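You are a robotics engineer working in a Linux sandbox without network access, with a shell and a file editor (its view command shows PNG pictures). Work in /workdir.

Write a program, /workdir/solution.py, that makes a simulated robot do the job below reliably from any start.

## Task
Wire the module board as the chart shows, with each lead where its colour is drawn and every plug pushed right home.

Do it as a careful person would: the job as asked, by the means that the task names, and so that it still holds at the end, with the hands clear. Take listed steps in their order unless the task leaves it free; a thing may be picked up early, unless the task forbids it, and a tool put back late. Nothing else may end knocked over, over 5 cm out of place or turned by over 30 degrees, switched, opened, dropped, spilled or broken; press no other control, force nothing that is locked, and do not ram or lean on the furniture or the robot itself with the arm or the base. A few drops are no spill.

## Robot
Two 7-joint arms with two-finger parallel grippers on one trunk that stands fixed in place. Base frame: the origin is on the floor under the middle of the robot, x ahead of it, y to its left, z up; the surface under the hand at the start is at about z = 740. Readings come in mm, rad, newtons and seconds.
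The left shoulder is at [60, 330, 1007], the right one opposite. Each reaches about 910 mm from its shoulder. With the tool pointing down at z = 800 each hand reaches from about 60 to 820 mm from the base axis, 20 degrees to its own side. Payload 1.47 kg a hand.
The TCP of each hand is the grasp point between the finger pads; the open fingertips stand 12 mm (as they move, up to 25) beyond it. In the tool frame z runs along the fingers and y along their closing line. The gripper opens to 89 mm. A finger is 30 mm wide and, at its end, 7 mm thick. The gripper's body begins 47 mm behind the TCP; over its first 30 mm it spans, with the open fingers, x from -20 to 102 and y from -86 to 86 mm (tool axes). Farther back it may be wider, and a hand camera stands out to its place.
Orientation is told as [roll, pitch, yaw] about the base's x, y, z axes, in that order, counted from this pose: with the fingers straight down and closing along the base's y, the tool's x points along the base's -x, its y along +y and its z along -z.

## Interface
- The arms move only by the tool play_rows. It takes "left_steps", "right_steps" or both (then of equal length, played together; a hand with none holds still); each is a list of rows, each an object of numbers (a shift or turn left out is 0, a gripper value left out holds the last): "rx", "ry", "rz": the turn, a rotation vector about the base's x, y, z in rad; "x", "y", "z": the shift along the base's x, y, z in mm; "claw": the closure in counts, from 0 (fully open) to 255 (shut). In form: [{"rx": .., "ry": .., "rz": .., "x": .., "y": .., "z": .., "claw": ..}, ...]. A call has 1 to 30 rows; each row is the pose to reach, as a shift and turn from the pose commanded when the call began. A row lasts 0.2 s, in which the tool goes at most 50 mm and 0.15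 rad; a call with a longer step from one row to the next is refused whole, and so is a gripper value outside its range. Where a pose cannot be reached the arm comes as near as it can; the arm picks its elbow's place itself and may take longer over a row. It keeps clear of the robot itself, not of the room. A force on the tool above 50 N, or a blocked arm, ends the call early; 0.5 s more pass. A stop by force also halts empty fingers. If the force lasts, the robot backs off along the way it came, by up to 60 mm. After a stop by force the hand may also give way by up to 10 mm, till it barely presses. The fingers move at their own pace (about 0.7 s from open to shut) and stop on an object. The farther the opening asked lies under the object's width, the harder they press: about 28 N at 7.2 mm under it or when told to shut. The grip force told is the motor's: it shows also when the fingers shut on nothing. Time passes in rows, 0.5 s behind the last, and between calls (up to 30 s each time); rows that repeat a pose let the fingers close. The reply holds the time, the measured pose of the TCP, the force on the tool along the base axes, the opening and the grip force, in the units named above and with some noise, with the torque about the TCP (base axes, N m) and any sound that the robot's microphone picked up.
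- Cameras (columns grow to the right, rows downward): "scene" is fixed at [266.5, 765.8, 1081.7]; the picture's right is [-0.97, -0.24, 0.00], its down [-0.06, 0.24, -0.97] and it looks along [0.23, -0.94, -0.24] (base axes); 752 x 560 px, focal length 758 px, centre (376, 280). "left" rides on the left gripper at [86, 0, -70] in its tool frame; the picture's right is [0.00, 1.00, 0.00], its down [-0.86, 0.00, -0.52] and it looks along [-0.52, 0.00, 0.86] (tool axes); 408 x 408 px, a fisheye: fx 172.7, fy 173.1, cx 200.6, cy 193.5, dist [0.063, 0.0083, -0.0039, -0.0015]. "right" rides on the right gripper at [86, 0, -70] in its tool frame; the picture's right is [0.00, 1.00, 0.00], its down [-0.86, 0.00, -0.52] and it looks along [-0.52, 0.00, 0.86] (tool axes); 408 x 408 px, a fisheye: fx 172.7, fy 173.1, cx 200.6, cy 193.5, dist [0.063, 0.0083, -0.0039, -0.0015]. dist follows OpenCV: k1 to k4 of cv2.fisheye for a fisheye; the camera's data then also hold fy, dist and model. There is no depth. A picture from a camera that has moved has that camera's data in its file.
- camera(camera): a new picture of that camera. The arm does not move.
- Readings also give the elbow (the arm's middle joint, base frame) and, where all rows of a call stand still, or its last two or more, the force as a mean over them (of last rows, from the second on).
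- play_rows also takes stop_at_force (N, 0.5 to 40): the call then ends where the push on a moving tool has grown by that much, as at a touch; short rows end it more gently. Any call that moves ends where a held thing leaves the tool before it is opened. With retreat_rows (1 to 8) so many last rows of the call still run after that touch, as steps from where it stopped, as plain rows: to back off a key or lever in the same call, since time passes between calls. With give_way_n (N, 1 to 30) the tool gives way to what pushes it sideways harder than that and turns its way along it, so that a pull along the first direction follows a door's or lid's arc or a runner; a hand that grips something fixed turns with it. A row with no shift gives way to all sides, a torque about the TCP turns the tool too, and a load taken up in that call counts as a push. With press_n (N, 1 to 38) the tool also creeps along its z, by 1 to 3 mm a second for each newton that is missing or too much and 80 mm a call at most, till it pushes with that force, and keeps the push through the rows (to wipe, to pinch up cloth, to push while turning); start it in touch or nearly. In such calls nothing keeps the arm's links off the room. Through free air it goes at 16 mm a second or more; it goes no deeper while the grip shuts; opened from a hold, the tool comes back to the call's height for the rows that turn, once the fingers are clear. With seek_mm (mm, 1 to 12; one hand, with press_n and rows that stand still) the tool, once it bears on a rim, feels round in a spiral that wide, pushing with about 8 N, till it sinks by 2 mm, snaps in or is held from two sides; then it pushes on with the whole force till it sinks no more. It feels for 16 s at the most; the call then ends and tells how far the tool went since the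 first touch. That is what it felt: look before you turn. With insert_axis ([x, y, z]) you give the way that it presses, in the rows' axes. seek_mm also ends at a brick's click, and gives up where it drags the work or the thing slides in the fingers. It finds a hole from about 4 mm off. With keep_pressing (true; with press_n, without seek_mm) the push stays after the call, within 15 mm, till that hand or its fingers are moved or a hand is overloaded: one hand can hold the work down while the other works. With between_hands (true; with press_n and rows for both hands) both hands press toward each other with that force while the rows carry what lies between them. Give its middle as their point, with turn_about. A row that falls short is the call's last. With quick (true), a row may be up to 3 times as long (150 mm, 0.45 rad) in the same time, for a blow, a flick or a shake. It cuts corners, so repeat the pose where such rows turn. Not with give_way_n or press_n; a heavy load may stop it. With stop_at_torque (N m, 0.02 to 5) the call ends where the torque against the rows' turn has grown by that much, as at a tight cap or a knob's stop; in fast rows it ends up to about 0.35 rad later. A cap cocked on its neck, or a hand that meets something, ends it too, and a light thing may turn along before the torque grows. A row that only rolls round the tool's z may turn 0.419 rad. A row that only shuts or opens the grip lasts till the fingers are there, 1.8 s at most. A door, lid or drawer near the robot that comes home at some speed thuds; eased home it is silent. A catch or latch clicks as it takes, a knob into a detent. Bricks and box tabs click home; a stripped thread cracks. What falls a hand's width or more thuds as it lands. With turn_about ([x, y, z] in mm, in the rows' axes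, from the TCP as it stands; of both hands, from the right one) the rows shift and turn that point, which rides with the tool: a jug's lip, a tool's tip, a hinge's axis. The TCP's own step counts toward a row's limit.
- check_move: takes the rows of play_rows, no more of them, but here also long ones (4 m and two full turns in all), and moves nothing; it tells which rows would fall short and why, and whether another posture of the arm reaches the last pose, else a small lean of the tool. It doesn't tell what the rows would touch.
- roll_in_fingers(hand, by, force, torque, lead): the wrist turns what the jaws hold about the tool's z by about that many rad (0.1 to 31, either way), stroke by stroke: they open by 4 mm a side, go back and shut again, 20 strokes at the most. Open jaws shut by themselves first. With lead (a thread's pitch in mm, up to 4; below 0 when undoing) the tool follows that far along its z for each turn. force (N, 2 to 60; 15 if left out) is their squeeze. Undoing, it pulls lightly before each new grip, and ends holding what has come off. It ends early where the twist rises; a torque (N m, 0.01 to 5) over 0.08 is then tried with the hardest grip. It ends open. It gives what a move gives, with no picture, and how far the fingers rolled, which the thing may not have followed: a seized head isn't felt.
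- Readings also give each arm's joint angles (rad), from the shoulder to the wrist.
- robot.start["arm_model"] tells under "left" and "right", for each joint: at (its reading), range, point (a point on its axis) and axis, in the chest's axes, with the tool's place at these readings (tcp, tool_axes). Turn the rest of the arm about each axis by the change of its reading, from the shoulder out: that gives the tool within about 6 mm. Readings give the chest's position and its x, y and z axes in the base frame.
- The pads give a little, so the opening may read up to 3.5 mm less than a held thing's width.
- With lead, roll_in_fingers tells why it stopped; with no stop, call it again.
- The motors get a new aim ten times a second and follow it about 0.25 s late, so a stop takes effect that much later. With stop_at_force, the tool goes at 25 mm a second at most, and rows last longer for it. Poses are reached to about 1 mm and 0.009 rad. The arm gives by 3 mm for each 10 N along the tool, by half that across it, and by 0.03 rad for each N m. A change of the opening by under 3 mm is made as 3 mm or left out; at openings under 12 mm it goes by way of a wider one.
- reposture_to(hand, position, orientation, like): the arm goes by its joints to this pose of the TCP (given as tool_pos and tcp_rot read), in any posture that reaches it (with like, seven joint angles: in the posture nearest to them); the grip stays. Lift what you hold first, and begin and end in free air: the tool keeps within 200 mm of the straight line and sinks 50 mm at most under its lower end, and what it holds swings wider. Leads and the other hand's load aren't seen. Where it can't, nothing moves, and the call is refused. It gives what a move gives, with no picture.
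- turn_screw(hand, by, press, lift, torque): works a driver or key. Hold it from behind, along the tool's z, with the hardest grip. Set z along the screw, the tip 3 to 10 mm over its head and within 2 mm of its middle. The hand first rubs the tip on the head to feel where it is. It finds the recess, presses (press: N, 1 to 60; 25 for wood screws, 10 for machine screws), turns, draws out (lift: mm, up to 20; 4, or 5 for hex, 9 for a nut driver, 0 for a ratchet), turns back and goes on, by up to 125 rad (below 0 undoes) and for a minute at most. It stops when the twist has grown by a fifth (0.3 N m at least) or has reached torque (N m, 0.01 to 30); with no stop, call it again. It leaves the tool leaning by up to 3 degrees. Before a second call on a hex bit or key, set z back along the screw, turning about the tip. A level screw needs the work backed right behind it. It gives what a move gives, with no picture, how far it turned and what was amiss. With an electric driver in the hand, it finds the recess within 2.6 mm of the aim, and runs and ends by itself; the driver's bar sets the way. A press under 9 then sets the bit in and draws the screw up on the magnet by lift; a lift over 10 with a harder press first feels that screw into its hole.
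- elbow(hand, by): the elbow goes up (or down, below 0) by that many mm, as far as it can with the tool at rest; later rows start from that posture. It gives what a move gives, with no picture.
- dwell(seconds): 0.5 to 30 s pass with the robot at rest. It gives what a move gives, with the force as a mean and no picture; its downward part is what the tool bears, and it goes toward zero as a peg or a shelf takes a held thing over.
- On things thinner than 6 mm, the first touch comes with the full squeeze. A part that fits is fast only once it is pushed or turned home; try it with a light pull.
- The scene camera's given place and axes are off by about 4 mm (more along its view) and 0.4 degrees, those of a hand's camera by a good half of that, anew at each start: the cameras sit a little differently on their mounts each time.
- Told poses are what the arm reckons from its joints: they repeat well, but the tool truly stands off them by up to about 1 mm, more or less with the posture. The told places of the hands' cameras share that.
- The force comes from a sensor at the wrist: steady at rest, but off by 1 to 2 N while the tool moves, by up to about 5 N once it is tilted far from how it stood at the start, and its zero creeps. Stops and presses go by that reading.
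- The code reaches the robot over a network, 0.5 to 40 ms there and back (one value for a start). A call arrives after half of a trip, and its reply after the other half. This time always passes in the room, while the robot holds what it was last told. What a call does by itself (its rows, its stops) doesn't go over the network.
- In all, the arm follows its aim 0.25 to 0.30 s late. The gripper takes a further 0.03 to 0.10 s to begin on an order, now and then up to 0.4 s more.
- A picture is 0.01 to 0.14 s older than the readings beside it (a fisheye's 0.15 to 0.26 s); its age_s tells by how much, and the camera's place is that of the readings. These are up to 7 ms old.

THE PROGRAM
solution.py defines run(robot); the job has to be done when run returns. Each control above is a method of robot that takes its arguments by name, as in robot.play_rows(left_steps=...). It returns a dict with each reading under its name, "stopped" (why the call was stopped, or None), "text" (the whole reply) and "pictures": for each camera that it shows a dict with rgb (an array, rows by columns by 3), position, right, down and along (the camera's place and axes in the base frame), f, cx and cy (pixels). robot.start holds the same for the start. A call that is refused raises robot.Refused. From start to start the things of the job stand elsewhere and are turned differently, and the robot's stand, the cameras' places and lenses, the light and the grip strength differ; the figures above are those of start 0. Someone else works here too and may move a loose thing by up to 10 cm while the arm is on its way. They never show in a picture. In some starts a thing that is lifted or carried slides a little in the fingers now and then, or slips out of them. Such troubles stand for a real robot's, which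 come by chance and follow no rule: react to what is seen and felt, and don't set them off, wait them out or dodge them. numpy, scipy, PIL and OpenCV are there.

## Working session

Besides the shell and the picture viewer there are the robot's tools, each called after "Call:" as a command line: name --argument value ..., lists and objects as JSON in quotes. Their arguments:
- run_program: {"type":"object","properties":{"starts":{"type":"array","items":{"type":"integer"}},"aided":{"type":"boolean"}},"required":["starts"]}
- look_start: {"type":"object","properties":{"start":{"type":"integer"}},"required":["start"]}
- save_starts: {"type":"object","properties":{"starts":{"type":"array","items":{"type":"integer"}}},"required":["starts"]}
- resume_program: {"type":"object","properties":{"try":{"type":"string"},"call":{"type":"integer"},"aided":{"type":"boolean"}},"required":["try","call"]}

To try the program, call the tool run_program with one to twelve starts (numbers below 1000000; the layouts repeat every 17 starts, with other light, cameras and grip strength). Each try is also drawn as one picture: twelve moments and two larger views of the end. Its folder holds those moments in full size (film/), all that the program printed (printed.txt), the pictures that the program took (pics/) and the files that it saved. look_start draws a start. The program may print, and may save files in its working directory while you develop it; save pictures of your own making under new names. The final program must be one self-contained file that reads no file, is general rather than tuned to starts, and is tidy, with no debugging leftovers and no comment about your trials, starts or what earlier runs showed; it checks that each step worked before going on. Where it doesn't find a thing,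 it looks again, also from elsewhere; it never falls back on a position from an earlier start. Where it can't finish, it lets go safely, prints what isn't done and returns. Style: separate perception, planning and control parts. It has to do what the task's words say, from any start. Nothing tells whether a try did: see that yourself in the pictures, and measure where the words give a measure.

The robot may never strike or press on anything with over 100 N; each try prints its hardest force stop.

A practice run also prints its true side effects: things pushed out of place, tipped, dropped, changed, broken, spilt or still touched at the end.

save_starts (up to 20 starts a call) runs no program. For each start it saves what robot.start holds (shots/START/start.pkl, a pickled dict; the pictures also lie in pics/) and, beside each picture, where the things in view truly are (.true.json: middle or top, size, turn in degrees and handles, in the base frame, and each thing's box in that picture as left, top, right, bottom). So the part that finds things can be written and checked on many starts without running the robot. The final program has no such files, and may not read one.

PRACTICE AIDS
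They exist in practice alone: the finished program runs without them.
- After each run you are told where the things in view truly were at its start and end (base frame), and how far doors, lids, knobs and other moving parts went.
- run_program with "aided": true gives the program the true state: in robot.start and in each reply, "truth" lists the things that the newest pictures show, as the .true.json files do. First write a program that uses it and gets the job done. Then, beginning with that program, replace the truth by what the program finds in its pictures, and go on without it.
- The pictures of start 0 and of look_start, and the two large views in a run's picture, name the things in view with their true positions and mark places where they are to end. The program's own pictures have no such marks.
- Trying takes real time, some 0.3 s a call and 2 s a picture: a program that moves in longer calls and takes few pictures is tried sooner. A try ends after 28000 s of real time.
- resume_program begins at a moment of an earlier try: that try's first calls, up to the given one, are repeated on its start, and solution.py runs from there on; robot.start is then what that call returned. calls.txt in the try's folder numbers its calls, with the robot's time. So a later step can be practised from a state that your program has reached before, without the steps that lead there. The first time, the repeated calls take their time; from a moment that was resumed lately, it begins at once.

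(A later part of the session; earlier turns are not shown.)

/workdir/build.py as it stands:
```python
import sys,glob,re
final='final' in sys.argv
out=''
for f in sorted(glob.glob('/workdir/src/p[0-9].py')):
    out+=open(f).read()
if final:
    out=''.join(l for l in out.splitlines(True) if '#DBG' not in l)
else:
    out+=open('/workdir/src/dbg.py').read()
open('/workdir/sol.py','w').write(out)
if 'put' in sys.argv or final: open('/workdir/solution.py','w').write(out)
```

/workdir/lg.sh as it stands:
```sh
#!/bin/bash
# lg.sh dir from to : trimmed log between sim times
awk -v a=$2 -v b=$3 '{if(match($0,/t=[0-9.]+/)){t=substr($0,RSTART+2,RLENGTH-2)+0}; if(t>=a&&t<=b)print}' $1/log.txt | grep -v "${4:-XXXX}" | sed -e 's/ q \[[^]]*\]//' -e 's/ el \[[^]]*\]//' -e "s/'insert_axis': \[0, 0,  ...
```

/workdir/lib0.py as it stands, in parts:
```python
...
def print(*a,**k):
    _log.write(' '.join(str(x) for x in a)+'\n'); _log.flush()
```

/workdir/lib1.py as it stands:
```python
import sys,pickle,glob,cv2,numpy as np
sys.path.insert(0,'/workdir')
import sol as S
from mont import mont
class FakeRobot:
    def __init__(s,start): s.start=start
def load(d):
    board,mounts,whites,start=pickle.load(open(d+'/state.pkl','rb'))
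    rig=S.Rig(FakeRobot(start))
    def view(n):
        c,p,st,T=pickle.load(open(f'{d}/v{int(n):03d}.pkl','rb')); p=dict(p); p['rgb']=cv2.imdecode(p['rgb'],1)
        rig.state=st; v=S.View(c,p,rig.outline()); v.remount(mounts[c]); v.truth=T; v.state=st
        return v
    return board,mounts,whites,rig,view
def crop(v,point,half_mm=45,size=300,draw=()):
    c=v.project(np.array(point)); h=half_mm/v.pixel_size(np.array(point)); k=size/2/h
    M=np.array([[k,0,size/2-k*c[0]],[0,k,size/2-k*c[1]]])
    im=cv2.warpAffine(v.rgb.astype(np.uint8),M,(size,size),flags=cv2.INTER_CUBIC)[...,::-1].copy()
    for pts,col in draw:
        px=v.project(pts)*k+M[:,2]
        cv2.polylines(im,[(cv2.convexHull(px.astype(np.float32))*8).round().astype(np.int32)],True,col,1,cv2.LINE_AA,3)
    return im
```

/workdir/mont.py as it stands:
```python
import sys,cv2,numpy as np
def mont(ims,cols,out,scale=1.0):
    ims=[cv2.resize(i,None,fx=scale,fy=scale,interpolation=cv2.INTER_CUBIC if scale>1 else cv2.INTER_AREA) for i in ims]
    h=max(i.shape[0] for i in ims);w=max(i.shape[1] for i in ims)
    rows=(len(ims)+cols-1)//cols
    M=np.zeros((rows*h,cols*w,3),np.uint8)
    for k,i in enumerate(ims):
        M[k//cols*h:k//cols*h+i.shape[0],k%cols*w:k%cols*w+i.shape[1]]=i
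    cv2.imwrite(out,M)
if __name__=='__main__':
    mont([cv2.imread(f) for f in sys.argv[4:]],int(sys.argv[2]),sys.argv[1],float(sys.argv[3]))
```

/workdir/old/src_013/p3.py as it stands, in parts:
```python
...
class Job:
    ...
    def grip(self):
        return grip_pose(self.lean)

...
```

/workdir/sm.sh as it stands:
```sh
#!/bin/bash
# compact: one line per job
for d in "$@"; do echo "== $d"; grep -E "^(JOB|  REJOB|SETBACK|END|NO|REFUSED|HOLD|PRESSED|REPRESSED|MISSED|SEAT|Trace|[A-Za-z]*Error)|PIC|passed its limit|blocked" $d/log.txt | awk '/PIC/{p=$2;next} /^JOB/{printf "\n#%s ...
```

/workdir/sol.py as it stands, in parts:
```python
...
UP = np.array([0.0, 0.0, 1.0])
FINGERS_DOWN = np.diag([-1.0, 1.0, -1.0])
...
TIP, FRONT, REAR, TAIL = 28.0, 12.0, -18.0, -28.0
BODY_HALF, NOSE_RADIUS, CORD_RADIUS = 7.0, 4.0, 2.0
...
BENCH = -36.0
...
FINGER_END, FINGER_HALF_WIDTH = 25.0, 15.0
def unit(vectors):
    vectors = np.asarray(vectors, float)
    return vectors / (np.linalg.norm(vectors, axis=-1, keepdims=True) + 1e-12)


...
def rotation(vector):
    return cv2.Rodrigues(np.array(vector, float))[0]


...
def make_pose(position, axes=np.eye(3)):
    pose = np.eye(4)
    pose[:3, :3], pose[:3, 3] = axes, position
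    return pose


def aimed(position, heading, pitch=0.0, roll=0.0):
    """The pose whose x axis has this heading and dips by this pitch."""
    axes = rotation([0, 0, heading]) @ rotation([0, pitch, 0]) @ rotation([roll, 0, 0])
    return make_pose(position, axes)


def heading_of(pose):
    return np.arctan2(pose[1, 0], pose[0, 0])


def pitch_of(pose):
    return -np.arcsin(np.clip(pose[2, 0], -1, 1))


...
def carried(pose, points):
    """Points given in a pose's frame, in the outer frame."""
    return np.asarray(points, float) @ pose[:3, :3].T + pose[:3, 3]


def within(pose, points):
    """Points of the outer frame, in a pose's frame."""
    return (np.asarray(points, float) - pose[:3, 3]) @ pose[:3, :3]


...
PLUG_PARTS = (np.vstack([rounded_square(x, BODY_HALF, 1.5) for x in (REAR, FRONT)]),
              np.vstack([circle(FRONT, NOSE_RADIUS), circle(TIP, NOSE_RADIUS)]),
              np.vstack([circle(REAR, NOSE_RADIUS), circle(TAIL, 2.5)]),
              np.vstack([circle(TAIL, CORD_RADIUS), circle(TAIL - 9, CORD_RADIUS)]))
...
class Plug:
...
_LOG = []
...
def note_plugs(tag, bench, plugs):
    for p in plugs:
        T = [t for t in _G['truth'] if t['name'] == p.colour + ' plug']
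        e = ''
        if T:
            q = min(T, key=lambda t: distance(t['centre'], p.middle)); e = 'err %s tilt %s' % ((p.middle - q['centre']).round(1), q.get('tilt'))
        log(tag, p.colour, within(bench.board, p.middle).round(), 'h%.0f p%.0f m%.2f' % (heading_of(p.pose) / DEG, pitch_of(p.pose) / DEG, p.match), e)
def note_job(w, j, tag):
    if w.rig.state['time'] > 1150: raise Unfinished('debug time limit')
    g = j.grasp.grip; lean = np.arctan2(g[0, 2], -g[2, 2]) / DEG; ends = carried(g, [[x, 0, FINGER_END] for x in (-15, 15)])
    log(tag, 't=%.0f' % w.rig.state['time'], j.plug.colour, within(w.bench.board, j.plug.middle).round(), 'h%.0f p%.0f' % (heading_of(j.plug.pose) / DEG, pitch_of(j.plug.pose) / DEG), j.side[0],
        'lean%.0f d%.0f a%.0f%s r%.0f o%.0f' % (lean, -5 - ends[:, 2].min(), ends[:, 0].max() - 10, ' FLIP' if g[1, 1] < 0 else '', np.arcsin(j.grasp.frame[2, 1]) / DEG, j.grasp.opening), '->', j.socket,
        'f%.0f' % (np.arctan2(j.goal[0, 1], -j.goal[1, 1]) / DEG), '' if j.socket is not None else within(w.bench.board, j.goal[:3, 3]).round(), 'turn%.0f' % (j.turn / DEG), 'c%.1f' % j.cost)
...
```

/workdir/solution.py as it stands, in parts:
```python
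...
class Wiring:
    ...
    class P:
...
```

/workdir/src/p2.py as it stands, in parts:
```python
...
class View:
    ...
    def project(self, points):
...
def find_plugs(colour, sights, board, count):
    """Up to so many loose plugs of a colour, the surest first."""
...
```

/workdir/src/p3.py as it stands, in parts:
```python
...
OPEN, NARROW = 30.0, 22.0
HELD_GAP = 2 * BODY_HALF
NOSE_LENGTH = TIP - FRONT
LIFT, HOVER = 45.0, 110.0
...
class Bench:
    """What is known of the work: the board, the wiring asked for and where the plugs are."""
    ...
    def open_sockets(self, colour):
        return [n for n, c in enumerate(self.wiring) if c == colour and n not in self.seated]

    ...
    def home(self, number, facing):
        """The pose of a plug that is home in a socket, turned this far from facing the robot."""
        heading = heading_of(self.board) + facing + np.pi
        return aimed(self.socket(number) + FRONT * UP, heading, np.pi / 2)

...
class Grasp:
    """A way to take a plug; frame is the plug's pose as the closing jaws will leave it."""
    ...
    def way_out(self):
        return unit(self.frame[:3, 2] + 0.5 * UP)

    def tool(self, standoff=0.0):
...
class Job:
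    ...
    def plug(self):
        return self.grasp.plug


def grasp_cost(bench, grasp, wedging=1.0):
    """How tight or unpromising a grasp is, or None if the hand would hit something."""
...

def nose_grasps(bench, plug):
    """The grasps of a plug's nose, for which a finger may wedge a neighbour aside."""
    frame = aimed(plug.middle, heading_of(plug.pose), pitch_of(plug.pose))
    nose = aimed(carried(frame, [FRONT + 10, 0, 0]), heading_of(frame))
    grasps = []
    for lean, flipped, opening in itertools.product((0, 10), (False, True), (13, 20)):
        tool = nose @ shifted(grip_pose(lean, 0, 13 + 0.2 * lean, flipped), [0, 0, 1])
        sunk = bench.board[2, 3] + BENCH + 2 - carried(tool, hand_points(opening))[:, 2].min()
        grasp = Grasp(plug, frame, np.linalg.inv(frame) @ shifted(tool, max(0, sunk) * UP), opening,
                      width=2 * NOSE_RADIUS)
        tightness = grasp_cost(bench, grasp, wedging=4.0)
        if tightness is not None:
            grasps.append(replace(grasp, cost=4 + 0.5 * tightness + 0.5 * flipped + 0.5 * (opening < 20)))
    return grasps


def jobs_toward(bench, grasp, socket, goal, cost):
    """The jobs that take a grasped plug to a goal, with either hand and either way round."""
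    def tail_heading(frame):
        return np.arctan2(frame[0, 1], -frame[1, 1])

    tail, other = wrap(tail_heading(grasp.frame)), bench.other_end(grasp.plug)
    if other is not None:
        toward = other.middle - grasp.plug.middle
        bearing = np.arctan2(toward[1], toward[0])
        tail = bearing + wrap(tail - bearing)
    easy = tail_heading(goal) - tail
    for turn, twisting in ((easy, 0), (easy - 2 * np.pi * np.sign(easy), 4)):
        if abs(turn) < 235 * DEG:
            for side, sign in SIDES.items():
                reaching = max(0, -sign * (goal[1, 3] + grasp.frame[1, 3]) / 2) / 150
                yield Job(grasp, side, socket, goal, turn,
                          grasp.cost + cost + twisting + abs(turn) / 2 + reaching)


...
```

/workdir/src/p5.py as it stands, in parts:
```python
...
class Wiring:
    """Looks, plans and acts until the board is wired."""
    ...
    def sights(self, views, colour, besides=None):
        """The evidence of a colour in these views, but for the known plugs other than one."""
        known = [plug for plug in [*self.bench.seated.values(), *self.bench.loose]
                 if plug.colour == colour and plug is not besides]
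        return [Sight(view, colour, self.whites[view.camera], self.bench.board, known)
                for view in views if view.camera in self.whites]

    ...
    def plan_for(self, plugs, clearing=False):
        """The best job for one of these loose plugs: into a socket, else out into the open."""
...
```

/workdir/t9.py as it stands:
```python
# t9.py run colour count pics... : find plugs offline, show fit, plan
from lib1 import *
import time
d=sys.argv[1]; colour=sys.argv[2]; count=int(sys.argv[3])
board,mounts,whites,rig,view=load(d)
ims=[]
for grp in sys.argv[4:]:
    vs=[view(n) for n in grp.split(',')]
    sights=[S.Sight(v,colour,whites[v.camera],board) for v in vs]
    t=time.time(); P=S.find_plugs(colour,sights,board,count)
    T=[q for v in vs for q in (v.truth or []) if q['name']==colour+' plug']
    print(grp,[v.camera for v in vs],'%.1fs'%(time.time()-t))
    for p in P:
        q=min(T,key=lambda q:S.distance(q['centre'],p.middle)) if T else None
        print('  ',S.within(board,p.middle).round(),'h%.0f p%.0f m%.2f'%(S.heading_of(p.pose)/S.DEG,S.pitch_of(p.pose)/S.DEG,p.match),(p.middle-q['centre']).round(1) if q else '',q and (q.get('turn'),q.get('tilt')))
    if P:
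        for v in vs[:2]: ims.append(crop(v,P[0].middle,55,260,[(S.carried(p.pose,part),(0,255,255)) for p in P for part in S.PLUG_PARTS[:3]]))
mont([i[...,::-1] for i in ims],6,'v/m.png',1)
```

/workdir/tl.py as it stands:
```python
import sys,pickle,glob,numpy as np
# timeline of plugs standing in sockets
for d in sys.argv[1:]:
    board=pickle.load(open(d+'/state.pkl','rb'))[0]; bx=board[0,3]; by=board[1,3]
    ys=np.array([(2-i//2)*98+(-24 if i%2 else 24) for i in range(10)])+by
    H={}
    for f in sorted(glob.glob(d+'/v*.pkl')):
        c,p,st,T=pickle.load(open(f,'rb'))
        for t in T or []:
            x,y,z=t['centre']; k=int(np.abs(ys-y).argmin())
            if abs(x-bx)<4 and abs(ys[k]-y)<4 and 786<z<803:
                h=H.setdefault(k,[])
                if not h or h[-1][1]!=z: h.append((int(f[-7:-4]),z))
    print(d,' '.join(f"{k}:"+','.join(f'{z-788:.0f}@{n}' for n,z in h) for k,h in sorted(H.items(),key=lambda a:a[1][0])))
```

View /workdir/v/m.png

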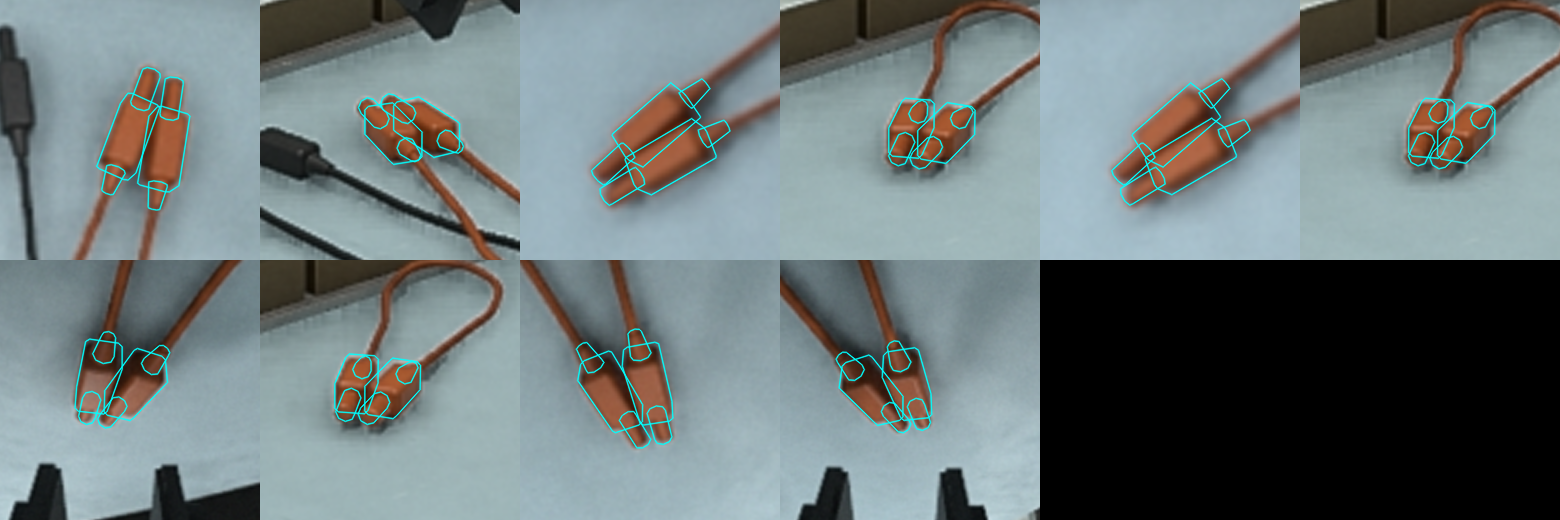

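```bash
cd /workdir && sed -i 's/mont(\[i\[...,::-1\] for i in ims\]/mont(ims/' t9.py && python3 - <<'E'
p='/workdir/src/p3.py'; s=open(p).read()
a=s.index('def nose_grasps('); b=s.index('def jobs_toward(')
s=s[:a]+'''def end_grasps(bench, plug):
    """The upright grasps of a plug's nose or boot, for which a finger may wedge a neighbour aside."""
    frame = aimed(plug.middle, heading_of(plug.pose), pitch_of(plug.pose))
    aside = FINGER_HALF_WIDTH + 1.5 + BODY_HALF * abs(frame[2, 0])
    grasps = []
    for shoulder, flipped, opening in itertools.product((FRONT, REAR), (False, True), (13, 17)):
        level = aimed(carried(frame, [shoulder, 0, 0]), heading_of(frame))
        down = min(9, within(bench.board, level[:3, 3])[2] - BENCH - 2)
        tool = level @ make_pose([np.sign(shoulder) * aside, 0, FINGER_END - down],
                                 FINGERS_DOWN @ rotation([0, 0, np.pi * flipped]))
        grasp = Grasp(plug, frame, np.linalg.inv(frame) @ tool, opening, width=END_WIDTH)
        tightness = grasp_cost(bench, grasp, wedging=4.0)
        if tightness is not None:
            grasps.append(replace(grasp, cost=4 + 0.5 * tightness + 0.5 * flipped + (opening < 15)))
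    return grasps


'''+s[b:]
s=s.replace("HELD_GAP = 2 * BODY_HALF\n","HELD_GAP, END_WIDTH = 2 * BODY_HALF, 6.0\n")
s=s.replace('''        return unit(self.frame[:3, 2] + 0.5 * UP)
''','''        return UP if self.width == END_WIDTH else unit(self.frame[:3, 2] + 0.5 * UP)
''')
open(p,'w').write(s)
p='/workdir/src/p5.py'; s=open(p).read()
s=s.replace("nose_grasps","end_grasps")
open(p,'w').write(s)
E
python3 build.py; cat > t10.py <<'E'
# t10.py run pics seated(comma list of socket numbers) colour : plan offline
from lib1 import *
import time
d=sys.argv[1]; board,mounts,whites,rig,view=load(d)
S._LOG.append(sys.stdout)
w=S.Wiring(rig.robot); w.mounts=mounts; w.whites=whites; w.rig=rig
W=('red','yellow','red','blue','yellow','green','blue','black','green','black')
b=w.bench=S.Bench(board,W)
for n in [int(x) for x in sys.argv[3].split(',') if x]: b.seated[n]=S.Plug(W[n],b.home(n,0))
w.views=[view(n) for n in sys.argv[2].split(',')]
for c in S.COLOURS:
    if b.open_sockets(c): b.loose+=S.find_plugs(c,w.sights(w.views,c),board,len(b.open_sockets(c)))
S.note_plugs('S',b,b.loose)
t=time.time(); P=[p for p in b.loose if len(sys.argv)<5 or p.colour==sys.argv[4]]
for p in P[:2]: print(p.colour,[(round(g.cost,1),g.opening,g.grip[0,3].round()) for g in S.end_grasps(b,p)])
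j=w.plan_for(P,True); print('%.1fs'%(time.time()-t))
if j: S.note_job(w,j,'JOB'); print(np.array([q for _,q in j.route]).round(1))
E
python3 t10.py runs/016_start1 66,67 0,1,2,4,5,7,8,9; python3 t10.py runs/016_start1 13,14 ""|tail -13;  grep -E "PIC" runs/016_start3/log.txt | sed -n 18,26p | xargs;  python3 t10.py runs/016_start3 20,22,23,26 8 green | tail -12
```

```text
S blue [-116.    7.  -29.] h126 p-0 m0.85 
S blue [-129.   -0.  -29.] h114 p-0 m0.85 
blue [(np.float64(8.0), 13, np.float64(29.0)), (np.float64(7.0), 17, np.float64(29.0)), (np.float64(8.5), 13, np.float64(29.0)), (np.float64(7.5), 17, np.float64(29.0)), (np.float64(6.3), 13, np.float64(-34.0)), (np.float64(6.3), 17, np.float64(-34.0)), (np.float64(6.8), 13, np.float64(-34.0)), (np.float64(6.8), 17, np.float64(-34.0))]
blue [(np.float64(8.0), 13, np.float64(28.0)), (np.float64(7.0), 17, np.float64(28.0)), (np.float64(8.5), 13, np.float64(28.0)), (np.float64(7.5), 17, np.float64(28.0)), (np.float64(6.4), 13, np.float64(-35.0)), (np.float64(6.4), 17, np.float64(-35.0)), (np.float64(6.9), 13, np.float64(-35.0)), (np.float64(6.9), 17, np.float64(-35.0))]
1.9s
JOB t=559 blue [-116.    7.  -29.] h126 p-0 l lean0 d0 a-29 r0 o17 -> None f-45 [-200.    7.  -24.] turn9 c6.4
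[[ 0.5  0.6  0.   1.9 -0.   0.7 -0.5]
 [ 0.5  0.5  0.   1.9 -0.   0.8 -0.5]
 [ 0.5  0.5  0.   1.9 -0.   0.8 -0.4]
 [ 0.5  0.4  0.   1.9  0.   0.9 -0.4]
 [ 0.5  0.4 -0.   1.9  0.   0.9 -0.3]
 [ 0.5  0.3  0.   2.2  0.   0.6 -0.3]
 [ 0.5  0.4  0.   2.2  0.   0.6 -0.3]]
red [(5.0, 13, np.float64(29.0)), (4.0, 17, np.float64(29.0)), (5.5, 13, np.float64(29.0)), (4.5, 17, np.float64(29.0)), (5.0, 13, np.float64(-34.0)), (4.0, 17, np.float64(-34.0)), (5.5, 13, np.float64(-34.0)), (4.5, 17, np.float64(-34.0))]
0.7s
JOB t=68 green [-152. -213.  -29.] h-11 p-0 r lean30 d0 a-1 r0 o30 -> 8 f-0  turn-169 c3.3
[[ 0.5  0.3 -0.   2.4 -1.4  0.3 -1.1]
 [ 0.5  0.2  0.   2.4 -1.2  0.4 -1.4]
 [ 0.5  0.1 -0.   2.5 -1.4  0.2 -0.6]
 [ 0.5  0.1 -0.1  2.4 -2.1  0.1  0.7]
 [ 0.6  0.1 -0.   2.5 -2.4  0.3  1.6]
 [ 0.7  0.1 -0.   2.6 -2.3  0.6  2.2]
 [ 0.8  0.1  0.1  2.6 -2.   0.8  2.7]
 [ 0.6  0.3  0.   2.2 -2.1  0.6  2.6]
 [ 0.5  0.5 -0.   2.  -2.2  0.6  2.6]
 [ 0.5  0.5 -0.   2.  -2.3  0.6  2.6]]
PIC 18 right PIC 19 scene PIC 20 right PIC 21 scene PIC 22 left PIC 23 right PIC 24 right PIC 25 right PIC 26 scene
S black [-89. 139. -29.] h-32 p-0 m0.79 
S black [-113.  100.  -29.] h-32 p-0 m0.79 
green [(5.0, 13, np.float64(18.0)), (4.0, 17, np.float64(18.0)), (5.5, 13, np.float64(18.0)), (4.5, 17, np.float64(18.0))]
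0.4s
JOB t=150 green [ -20. -258.  -17.] h-153 p41 r lean41 d-2 a35 r0 o17 -> None f-45 [-125. -240.  -24.] turn-72 c4.9
[[ 0.3  0.5  0.   2.  -0.   0.6 -0.2]
 [ 0.3  0.4  0.   2.  -0.   0.7 -0.2]
 [ 0.3  0.4  0.   2.   0.2  1.   0.1]
 [ 0.2  0.3  0.   2.   0.4  1.2  0.4]
 [ 0.2  0.4  0.   1.9  0.6  1.3  0.7]
 [ 0.2  0.5  0.   2.   0.6  1.2  0.6]
 [ 0.1  0.5  0.1  2.   0.6  1.2  0.6]]
```

```bash
cd /workdir && python3 build.py put; sed -i 's/|REPRESSED|MISSED/|REPRESSED|MISSED|  TAMPED/; s#-e .s/PRESSED True/OK/g.#-e "s/PRESSED True True/OK/g" -e "s/| TAMPED True True/T/g"#' sm.sh; cat sm.sh | tail -1 | cut -c400-
```

```text
4,$5} else if(/passed its limit|blocked/){printf " |FORCESTOP %s %s",$1,$3} else printf " |%s",$0}' | sed -e 's/  */ /g' -e 's/\[ /[/g' -e 's/\.\([] ]\)/\1/g' -e 's/HOLD gap/g/g' -e "s/PRESSED True True/OK/g" -e "s/| TAMPED True True/T/g" | cut -c1-${W:-260}; echo; done
```

Call:
run_program --starts '[1,2,4,5]' --aided true

```text
start 1: the program ran to its end; ended at 838 s after 634 calls; force stops 0; side effects: none; picture: runs/019_start1/film.png
truly, at the start (base frame, mm): red lead middle [400.0, 339.0, 743.0]; red plug middle [503.0, 342.0, 747.0], turned -101.0 degrees; red plug middle [494.0, 297.0, 747.0], turned -101.0 degrees; yellow lead middle [456.0, 50.0, 743.0]; yellow plug middle [557.0, 31.0, 747.0], turned -110.0 degrees; yellow plug middle [540.0, -11.0, 747.0], turned -114.0 degrees; green lead middle [407.0, -72.0, 743.0]; green plug middle [509.0, -66.0, 747.0], turned -100.0 degrees; green plug middle [501.0, -112.0, 747.0], turned -100.0 degrees; black lead middle [443.0, 190.0, 743.0]; black plug middle [540.0, 225.0, 747.0], turned -83.0 degrees; black plug middle [545.0, 179.0, 747.0], turned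 -84.0 degrees; blue lead middle [426.0, 148.0, 745.0]; blue plug middle [531.0, 131.0, 747.0], turned -106.0 degrees; blue plug middle [509.0, 98.0, 747.0], turned -108.0 degrees
truly, at the end (base frame, mm): red lead middle [651.0, 289.0, 810.0]; red plug middle [652.0, 320.0, 791.0], turned 151.0 degrees; red plug middle [652.0, 222.0, 788.0], turned 106.0 degrees; yellow lead middle [663.0, 202.0, 872.0]; yellow plug middle [652.0, 272.0, 788.0], turned -148.0 degrees; yellow plug middle [652.0, 124.0, 788.0], turned 91.0 degrees; green lead middle [683.0, 1.0, 853.0]; green plug middle [652.0, 75.0, 788.0], turned 123.0 degrees; green plug middle [652.0, -72.0, 788.0], turned 121.0 degrees; black lead middle [673.0, -78.0, 875.0]; black plug middle [652.0, -22.0, 788.0], turned 91.0 degrees; black plug middle [652.0, -120.0, 788.0], turned 1.0 degrees; blue lead middle [688.0, 102.0, 868.0]; blue plug middle [652.0, 26.0, 788.0], turned 91.0 degrees; blue plug middle [652.0, 174.0, 788.0], turned 121.0 degrees
The board is wired.

start 2: the program ran to its end; ended at 1219 s after 912 calls; force stops 0; side effects: none; picture: runs/019_start2/film.png
truly, at the start (base frame, mm): red lead middle [382.0, 270.0, 743.0]; red plug middle [485.0, 275.0, 747.0], turned -100.0 degrees; red plug middle [477.0, 230.0, 747.0], turned -100.0 degrees; yellow lead middle [361.0, -34.0, 743.0]; yellow plug middle [462.0, -11.0, 747.0], turned -91.0 degrees; yellow plug middle [462.0, -57.0, 747.0], turned -90.0 degrees; green lead middle [332.0, -157.0, 743.0]; green plug middle [427.0, -119.0, 747.0], turned -81.0 degrees; green plug middle [434.0, -164.0, 747.0], turned -81.0 degrees; black lead middle [370.0, 178.0, 743.0]; black plug middle [472.0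, 181.0, 747.0], turned -101.0 degrees; black plug middle [463.0, 136.0, 747.0], turned -101.0 degrees; blue lead middle [406.0, 13.0, 744.0]; blue plug middle [480.0, 84.0, 747.0], turned -59.0 degrees; blue plug middle [504.0, 44.0, 747.0], turned -60.0 degrees; spacer pillar middle [397.0, 575.0, 762.0], turned -90.0 degrees
truly, at the end (base frame, mm): red lead middle [585.0, 221.0, 797.0]; red plug middle [602.0, 270.0, 788.0], turned 119.0 degrees; red plug middle [602.0, 172.0, 788.0], turned 120.0 degrees; yellow lead middle [597.0, 115.0, 813.0]; yellow plug middle [602.0, 74.0, 788.0], turned -76.0 degrees; yellow plug middle [602.0, 222.0, 788.0], turned 14.0 degrees; green lead middle [640.0, -51.0, 865.0]; green plug middle [602.0, -122.0, 788.0], turned 90.0 degrees; green plug middle [602.0, 26.0, 788.0], turned 0.0 degrees; black lead middle [627.0, -122.0, 869.0]; black plug middle [602.0, -72.0, 788.0], turned 90.0 degrees; black plug middle [602.0, -170.0, 788.0], turned 74.0 degrees; blue lead middle [600.0, 57.0, 812.0]; blue plug middle [602.0, -24.0, 788.0], turned 90.0 degrees; blue plug middle [602.0, 124.0, 788.0], turned 106.0 degrees; spacer pillar middle [397.0, 575.0, 762.0], turned -90.0 degrees
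The board is wired.

start 4: the program ran to its end; ended at 817 s after 614 calls; force stops 0; side effects: none; picture: runs/019_start4/film.png
truly, at the start (base frame, mm): red lead middle [377.0, 221.0, 743.0]; red plug middle [468.0, 271.0, 747.0], turned -74.0 degrees; red plug middle [480.0, 227.0, 747.0], turned -74.0 degrees; yellow lead middle [455.0, -105.0, 743.0]; yellow plug middle [533.0, -38.0, 747.0], turned -63.0 degrees; yellow plug middle [555.0, -79.0, 747.0], turned -63.0 degrees; green lead middle [374.0, -147.0, 744.0]; green plug middle [469.0, -106.0, 747.0], turned -80.0 degrees; green plug middle [477.0, -151.0, 747.0], turned -79.0 degrees; black lead middle [429.0, 194.0, 744.0]; black plug middle [530.0, 176.0, 747.0], turned -113.0 degrees; black plug middle [512.0, 134.0, 747.0], turned -113.0 degrees; blue lead middle [462.0, 30.0, 743.0]; blue plug middle [560.0, 60.0, 747.0], turned -86.0 degrees; blue plug middle [563.0, 14.0, 747.0], turned -86.0 degrees; spacer pillar middle [447.0, 575.0, 762.0], turned -90.0 degrees
truly, at the end (base frame, mm): red lead middle [631.0, 222.0, 800.0]; red plug middle [652.0, 270.0, 788.0], turned 60.0 degrees; red plug middle [652.0, 172.0, 788.0], turned 105.0 degrees; yellow lead middle [665.0, 154.0, 873.0]; yellow plug middle [652.0, 222.0, 788.0], turned -166.0 degrees; yellow plug middle [652.0, 74.0, 790.0], turned 91.0 degrees; green lead middle [654.0, -52.0, 825.0]; green plug middle [652.0, -122.0, 788.0], turned 60.0 degrees; green plug middle [652.0, 26.0, 788.0], turned 57.0 degrees; black lead middle [646.0, -103.0, 817.0]; black plug middle [652.0, -170.0, 788.0], turned 166.0 degrees; black plug middle [652.0, -72.0, 788.0], turned 91.0 degrees; blue lead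 middle [652.0, 73.0, 805.0]; blue plug middle [652.0, -24.0, 788.0], turned -179.0 degrees; blue plug middle [652.0, 124.0, 788.0], turned 121.0 degrees; spacer pillar middle [447.0, 575.0, 762.0], turned -90.0 degrees
The board is wired.

start 5: the program ran to its end; ended at 734 s after 559 calls; force stops 0; side effects: none; picture: runs/019_start5/film.png
truly, at the start (base frame, mm): red lead middle [419.0, 220.0, 743.0]; red plug middle [515.0, 180.0, 747.0], turned -126.0 degrees; red plug middle [488.0, 143.0, 747.0], turned -126.0 degrees; yellow lead middle [424.0, -142.0, 743.0]; yellow plug middle [527.0, -139.0, 747.0], turned -101.0 degrees; yellow plug middle [518.0, -184.0, 747.0], turned -101.0 degrees; green lead middle [463.0, -281.0, 743.0]; green plug middle [562.0, -255.0, 747.0], turned -88.0 degrees; green plug middle [564.0, -300.0, 747.0], turned -88.0 degrees; black lead middle [430.0, 65.0, 743.0]; black plug middle [532.0, 63.0, 747.0], turned -105.0 degrees; black plug middle [521.0, 18.0, 747.0], turned -105.0 degrees; blue lead middle [415.0, -41.0, 743.0]; blue plug middle [517.0, -28.0, 747.0], turned -95.0 degrees; blue plug middle [513.0, -73.0, 747.0], turned -95.0 degrees
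truly, at the end (base frame, mm): red lead middle [697.0, 127.0, 863.0]; red plug middle [652.0, 72.0, 788.0], turned 166.0 degrees; red plug middle [652.0, 170.0, 788.0], turned 120.0 degrees; yellow lead middle [680.0, 52.0, 861.0]; yellow plug middle [652.0, 122.0, 788.0], turned -164.0 degrees; yellow plug middle [652.0, -26.0, 788.0], turned 90.0 degrees; green lead middle [673.0, -148.0, 856.0]; green plug middle [652.0, -222.0, 788.0], turned 75.0 degrees; green plug middle [652.0, -74.0, 788.0], turned 0.0 degrees; black lead middle [681.0, -225.0, 868.0]; black plug middle [652.0, -172.0, 788.0], turned 92.0 degrees; black plug middle [652.0, -271.0, 788.0], turned 15.0 degrees; blue lead middle [694.0, -47.0, 861.0]; blue plug middle [652.0, -124.0, 788.0], turned 142.0 degrees; blue plug middle [652.0, 24.0, 788.0], turned 91.0 degrees; spacer pillar middle [447.0, 475.0, 762.0], turned -90.0 degrees
The board is wired.
```

```bash
cd /workdir; cp -r src old/src_019; python3 tl.py runs/019* | cut -c1-200; W=230 ./sm.sh runs/019_start1 runs/019_start4 | sed 's/lean30 //; s/a-[0-9] r-*0 o30 //'
```

```text
runs/019_start1 8:0@18 5:0@27 3:0@32 6:0@43 4:0@48 1:0@53 7:0@58 9:0@63 2:0@68 0:3@73
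runs/019_start2 8:0@18 5:0@23 3:0@28 2:0@42 0:0@47 6:0@89 7:0@94 9:0@110 4:0@121 1:0@126
runs/019_start4 0:0@18 8:0@32 5:0@37 3:0@42 6:0@47 4:2@52 1:0@57 7:0@62 9:0@67 2:0@72
runs/019_start5 3:0@18 6:0@23 0:0@28 2:0@33 8:0@38 5:0@45 4:0@50 1:0@55 7:0@60 9:0@65
== runs/019_start1

#14 t=75 green [-152 -212 -29] h-10 p-0 r d0 -> 8 f30 turn-140 c3.5 |OK [0.1 0.8 1.4] T [-0.5 0.1 0.1]
#19 t=132 green [-84 -165 -22] h-175 p26 l d5 -> 5 f-0 turn-6 c0.5 |SETBACK the plug is held back
#23 t=159 green [-82 -165 -20] h-178 p27 l d5 -> 5 f-0 turn-2 c2.9 |OK [-0.1 1.8 -1.5] T [0.8 0 -0.4]
#28 t=224 blue [-143 -3 -29] h-18 p-0 l d0 -> 3 f30 turn-133 c4.6 |OK [-0.3 0 -0.8] T [-0.4 0.5 0 ]
#35 t=288 blue
#39 t=322 blue [-124 -6 -24] h-169 p21 l d5 -> 6 f-0 turn-11 c0.4 |PRESSED False True [5.9 1.5 10.1] | TAMPED False False [1.9 0.7 -7.7] | TAMPED False True [-0.4 0.2 -5.3] T [-0.8 1 -0.2]
#44 t=435 yellow [-111 -112 -29] h-24 p-0 l d0 -> 4 f-0 turn-156 c3.8 |OK [0.4 0.3 0.4] T [-0.5 0.6 -0.4]
#49 t=494 yellow [-83 -30 -25] h-133 p16 l lean22 d5 -> 1 f30 turn-17 c1.8 |OK [-0.9 2 -0.5] T [-0.7 0.7 -0.7]
#54 t=558 black [-112 125 -29] h-2 p-0 l d0 -> 7 f-0 turn182 c5.2 |OK [0.9 0.4 0.6] T [0 0.5 -0.4]
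#59 t=617 black [-94 -167 -25] h173 p14 r d5 -> 9 f-0 turn7 c0.8 |OK [3.2 1.6 0.8] T [-0.2 0.6 -0.2]
#64 t=686 red [-159 196 -29] h-11 p-0 l d0 -> 2 f15 turn-154 c4.2 |OK [-0.6 0.2 -0.8] T [0.3 0.6 -1.4]
#69 t=744 red [-122 317 -29] h122 p-0 l d0 -> 0 f-30 turn27 c2.3 |OK [1.8 0.2 5.9] T [0.5 0.1 -1.5] S0:4.7/0.78 S1:7.8/0.52 S2:6.1/0.79 S3:7.7/0.81 S4:7.3/0.81 S5:5.5/0.86 S6:6.9/0.8 S7:5.3/0.79 S8:7.5/0.76 S9:0.

== runs/019_start4

#14 t=71 red [-173 177 -29] h16 p-0 l lean22 d0 -> 0 f30 turn-166 c5.2 |OK [-2.5 -0.9 -0.5] T [0.1 0.4 -1.9]
#26 t=164 red
#28 t=196 green [-184 -156 -29] h10 p-0 r d0 -> 8 f-30 turn140 c4.0 |OK [-0.9 0.6 0.4] T [0.2 -0 -0.1]
#33 t=255 green [-85 -177 -21] h168 p24 r d5 -> 5 f0 turn12 c0.4 |OK [0.8 0.1 -0.8] T [1.1 1 -0.1]
#38 t=314 blue [-89 -36 -29] h4 p-0 l d0 -> 3 f30 turn-154 c3.7 |OK [-0.6 -0.6 -1.1] T [-0.4 -0.1 -2.9]
#43 t=377 blue [-90 44 -24] h-148 p21 l d5 -> 6 f0 turn-32 c0.5 |OK [1.2 0.8 -0.7] T [-0.7 0.2 -1.6]
#48 t=436 yellow [-97 -128 -29] h27 p-0 r d0 -> 4 f0 turn-207 c4.2 |OK [0.9 1.7 1.6] T [-0.8 0.2 -0.6]
#53 t=501 yellow [-96 44 -24] h-163 p20 l d5 -> 1 f15 turn-2 c0.9 |OK [2.4 0.5 2.2] T [-0.2 0.2 -3.3]
#58 t=559 black [-161 149 -29] h-69 p-0 l d0 -> 7 f0 turn-111 c5.1 |OK [-1.1 -0.1 -0.8] T [-0.8 0.5 -2.2]
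#63 t=615 black [-86 58 -29] h120 p-0 r lean14 d0 -> 9 f-15 turn45 c3.9 |OK [0.2 0.7 1.9] T [-0.4 0.2 -0.3]
#68 t=674 red [-125 -31 -29] h-120 p-0 l d0 -> 2 f15 turn-45 c3.2 |OK [-2.6 -0.9 0.8] T [-0.1 0.2 -0.1]
#73 t=732 red [-89 271 -29] h83 p-0 l lean36 d0 -> 0 f-30 turn67 c3.5 |OK [0.1 0 0.4] T [-0 0.4 -0.7] S0:-1.9/0.72 S1:-1.2/0.62 S2:-0.7/0.76 S3:-2.2/0.79 S4:0.9/0.8 S5:1.4/0.72 S6:1.2/0.73 S7:1.4/0.68 S8:-0.1/0.68 S9:1.
```

```bash
cd /workdir && ./lg.sh runs/019_start1 766 800 "swing\|SURVEY" | cut -c1-110; ./lg.sh runs/019_start4 468 492 "swing\|SURVEY" | cut -c1-110
```

```text
 PIC 72 left
 HOLD2 g14.0 est [0. 0. -0.] [-0. 0.] m0.00 true [3. 1.2 1.] tilt 1
 t=775.4 l rows4 [632.1 331.3 822.3] F [0.5 0.1 0.6] g14.0 {'stop_at_force': 6} 
 t=778.4 l rows7 [631.5 332.6 811.6] F [-1.15 0.76 6.37] g14.0 {'press_n': 12.0, 'seek_mm': 6} went [-0.6, 0.5
 t=779.6 l rows3 [632.6 331.9 812.4] F [-1.86 0.34 5.26] g14.0 
 t=780.8 l rows3 [632.5 332.4 812.1] F [-4.25 -0.27 11.92] g14.0 
 t=781.9 l rows3 [632.4 332.2 811.2] F [-5.15 0.23 15.81] g14.0 
 t=783.1 l rows3 [632.3 331.5 810.] F [-3.41 0.26 16.46] g14.0 
 t=784.2 l rows3 [632.8 331.9 809.1] F [-3.33 0.09 19.26] g14.0 
 t=785.4 l rows3 [633.8 331.2 809.5] F [-1.8 -0.53 18.91] g14.0 heard: snap
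 t=786.9 l rows5 [634.1 331.4 810.5] F [-1.03 0.12 4.62] g14.0 
PRESSED True True [1.8 0.2 5.9]
 t=788.5 l rows2 [634. 331.4 810.5] F [0.55 0.14 0.65] g26.0 
 t=789.3 l rows1 [637. 328.6 808.9] F [0.8 0.2 0.4] g26.0 {'stop_at_force': 10} 
 t=791.4 l rows2 [637.2 328.6 809.9] F [1.21 0.32 1.55] g14.0 
 t=792.6 l rows3 [637.3 328.7 809.9] F [-1.35 0.97 9.78] g14.0 
 t=793.7 l rows3 [637.2 328.8 809.8] F [-2.82 0.58 14.45] g14.0 
 t=794.9 l rows3 [637.2 328.9 809.4] F [-4.14 0.37 17.56] g14.0 
 t=796.5 l rows5 [637.2 328.8 809.6] F [2.08 0.43 4.53] g14.0 
 TAMPED True True [0.5 0.1 -1.5]
 t=798.0 l rows2 [637.2 328.7 809.6] F [0.42 0.11 0.65] g30.0 
 t=799.3 l rows3 [588.8 355.7 851.] F [0.7 0.4 0.5] g30.0 
 t=468.9 r rows4 [628.1 72.6 822.8] F [-0.3 0.8 -1.3] g14.1 {'stop_at_force': 6} 
 t=472.1 r rows7 [627.5 73.1 810.8] F [-0.75 1.32 4.] g14.1 {'press_n': 12.0, 'seek_mm': 6} went [-1.2, 0.0, -
 t=473.2 r rows3 [628.1 73.1 811.3] F [-2.63 0.01 4.33] g14.1 
 t=474.4 r rows3 [628.5 73.3 811.3] F [-3.7 -1.12 8.18] g14.1 
 t=475.5 r rows3 [628.2 73.1 810.6] F [-3.49 -0.38 11.71] g14.1 
 t=476.7 r rows3 [628.5 73.2 808.5] F [-3.26 -0.36 13.97] g14.1 
 t=477.8 r rows3 [628.6 72.9 808.5] F [-2.72 0.02 17.19] g14.1 
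 t=479.0 r rows3 [629.9 73.2 808.7] F [-1.73 -0.17 17.49] g14.1 
 t=480.1 r rows3 [630.6 73.3 809.3] F [-3.19 -1.01 18.36] g14.1 
 t=481.3 r rows3 [629.1 72. 808.5] F [-0.15 1.07 18.45] g14.1 
 t=482.4 r rows3 [629.1 74.5 806.5] F [0.63 1.24 16.3] g14.1 heard: snap
 t=484.0 r rows5 [629.1 74.5 806.5] F [0.15 0.36 1.77] g14.1 
PRESSED True True [0.9 1.7 1.6]
 t=485.9 r rows2 [629.5 74. 805.3] F [-0.24 0.72 -0.7] g26.0 
 t=486.9 r rows2 [632.5 72.1 810.8] F [-0.4 0.8 -1.1] g26.0 {'stop_at_force': 10} 
 t=489.2 r rows2 [632.7 72.9 811.2] F [-0.52 2.52 -0.42] g14.1 
 t=490.4 r rows3 [632.7 73. 811.2] F [-4.7 0.48 5.08] g14.1 
 t=491.6 r rows3 [632.4 72.9 811.] F [-4.28 0.9 9.58] g14.1 
```

```bash
cd /workdir && cat > t11.py <<'E'
# t11.py run pic:socket ... : crops of seated plugs with the home outline
from lib1 import *
ims=[]
for a in sys.argv[1:]:
    d,n,k=a.split(':'); board,mounts,whites,rig,view=load('runs/'+d); b=S.Bench(board); v=view(n); h=b.home(int(k),0)
    ims.append(crop(v,h[:3,3],38,300)[...,::-1].copy()); ims.append(crop(v,h[:3,3],38,300,[(S.carried(h,p),(0,255,255)) for p in S.PLUG_PARTS[:3:2]])[...,::-1].copy())
mont(ims,6,'v/m.png',1)
E
grep -E "PIC" runs/019_start1/log.txt | tail -9 | xargs; grep -E "PIC" runs/019_start4/log.txt | tail -9 | xargs; python3 t11.py 019_start1:73:0 019_start1:74:0 019_start1:73:2 019_start1:74:2 019_start4:79:4 019_start4:79:3; awk '/ 78[6-9]\.[0-9]| 79[0-9]\.[0-9]/' runs/019_start1/calls.txt | xargs
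```

```text
PIC 72 left PIC 73 left PIC 74 scene PIC 75 left PIC 76 scene PIC 77 left PIC 78 scene PIC 79 right PIC 80 scene
PIC 76 left PIC 77 left PIC 78 scene PIC 79 left PIC 80 scene PIC 81 right PIC 82 scene PIC 83 right PIC 84 scene
594 786.9 s play_rows 595 788.5 s play_rows 596 789.3 s play_rows 597 790.3 s dwell 598 791.4 s play_rows 599 792.6 s play_rows 600 793.7 s play_rows 601 794.9 s play_rows 602 796.5 s play_rows 603 798.0 s play_rows 604 799.3 s play_rows
```

View /workdir/v/m.png

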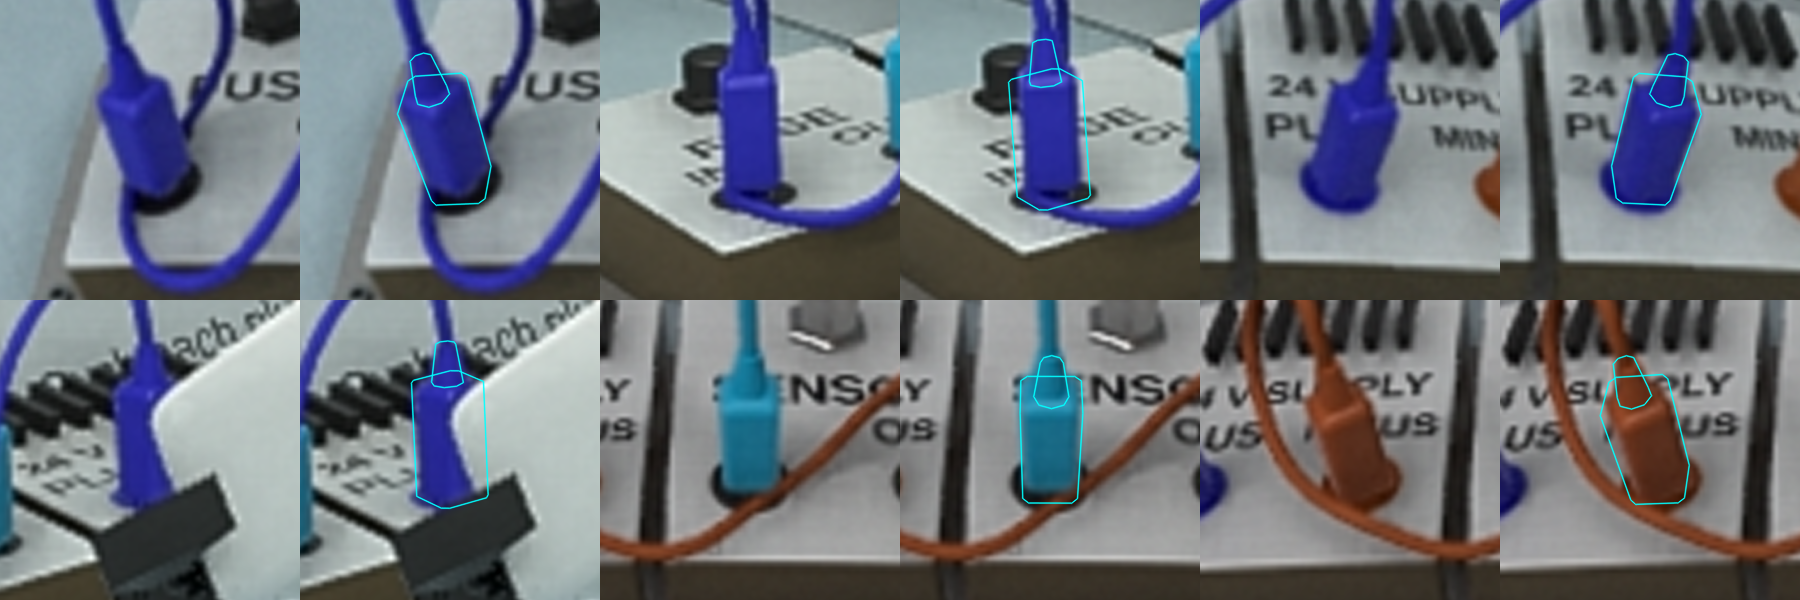

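```bash
cd /workdir && sed -i 's/\[...,::-1\].copy()//g' t11.py; cat > t12.py <<'E'
# t12.py cols run:pic ... : the board region of scene pictures
from lib1 import *
ims=[]
for a in sys.argv[2:]:
    d,n=a.split(':'); board,mounts,whites,rig,view=load('runs/'+d); v=view(n)
    px=v.project(S.carried(board,[[x,y,z] for x in(-130,60) for y in (-260,270) for z in(-36,150)])); lo=px.min(0).clip(0).astype(int); hi=px.max(0).astype(int)
    im=v.rgb[lo[1]:hi[1],lo[0]:hi[0]].astype(np.uint8); im=cv2.resize(im,(520,340),interpolation=cv2.INTER_CUBIC); cv2.putText(im,a,(2,14),0,.5,(255,255,0)); ims.append(im[...,::-1].copy())
mont(ims,int(sys.argv[1]),'v/m.png',1)
E
grep PIC runs/019_start2/log.txt | tail -2 | xargs;  grep PIC runs/019_start5/log.txt | tail -2 | xargs; python3 t12.py 3 019_start1:69 019_start1:80 019_start5:73 019_start4:43 019_start4:48 019_start4:84
```

```text
PIC 132 right PIC 133 scene
PIC 71 right PIC 72 sceneTraceback (most recent call last):
  File "/workdir/t12.py", line 5, in <module>
    d,n=a.split(':'); board,mounts,whites,rig,view=load('runs/'+d); v=view(n)
                                                                      ~~~~^^^
  File "/workdir/lib1.py", line 11, in view
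    c,p,st,T=pickle.load(open(f'{d}/v{int(n):03d}.pkl','rb')); p=dict(p); p['rgb']=cv2.imdecode(p['rgb'],1)
                         ~~~~^^^^^^^^^^^^^^^^^^^^^^^^^^^^^^^
FileNotFoundError: [Errno 2] No such file or directory: 'runs/019_start5/v073.pkl'
```

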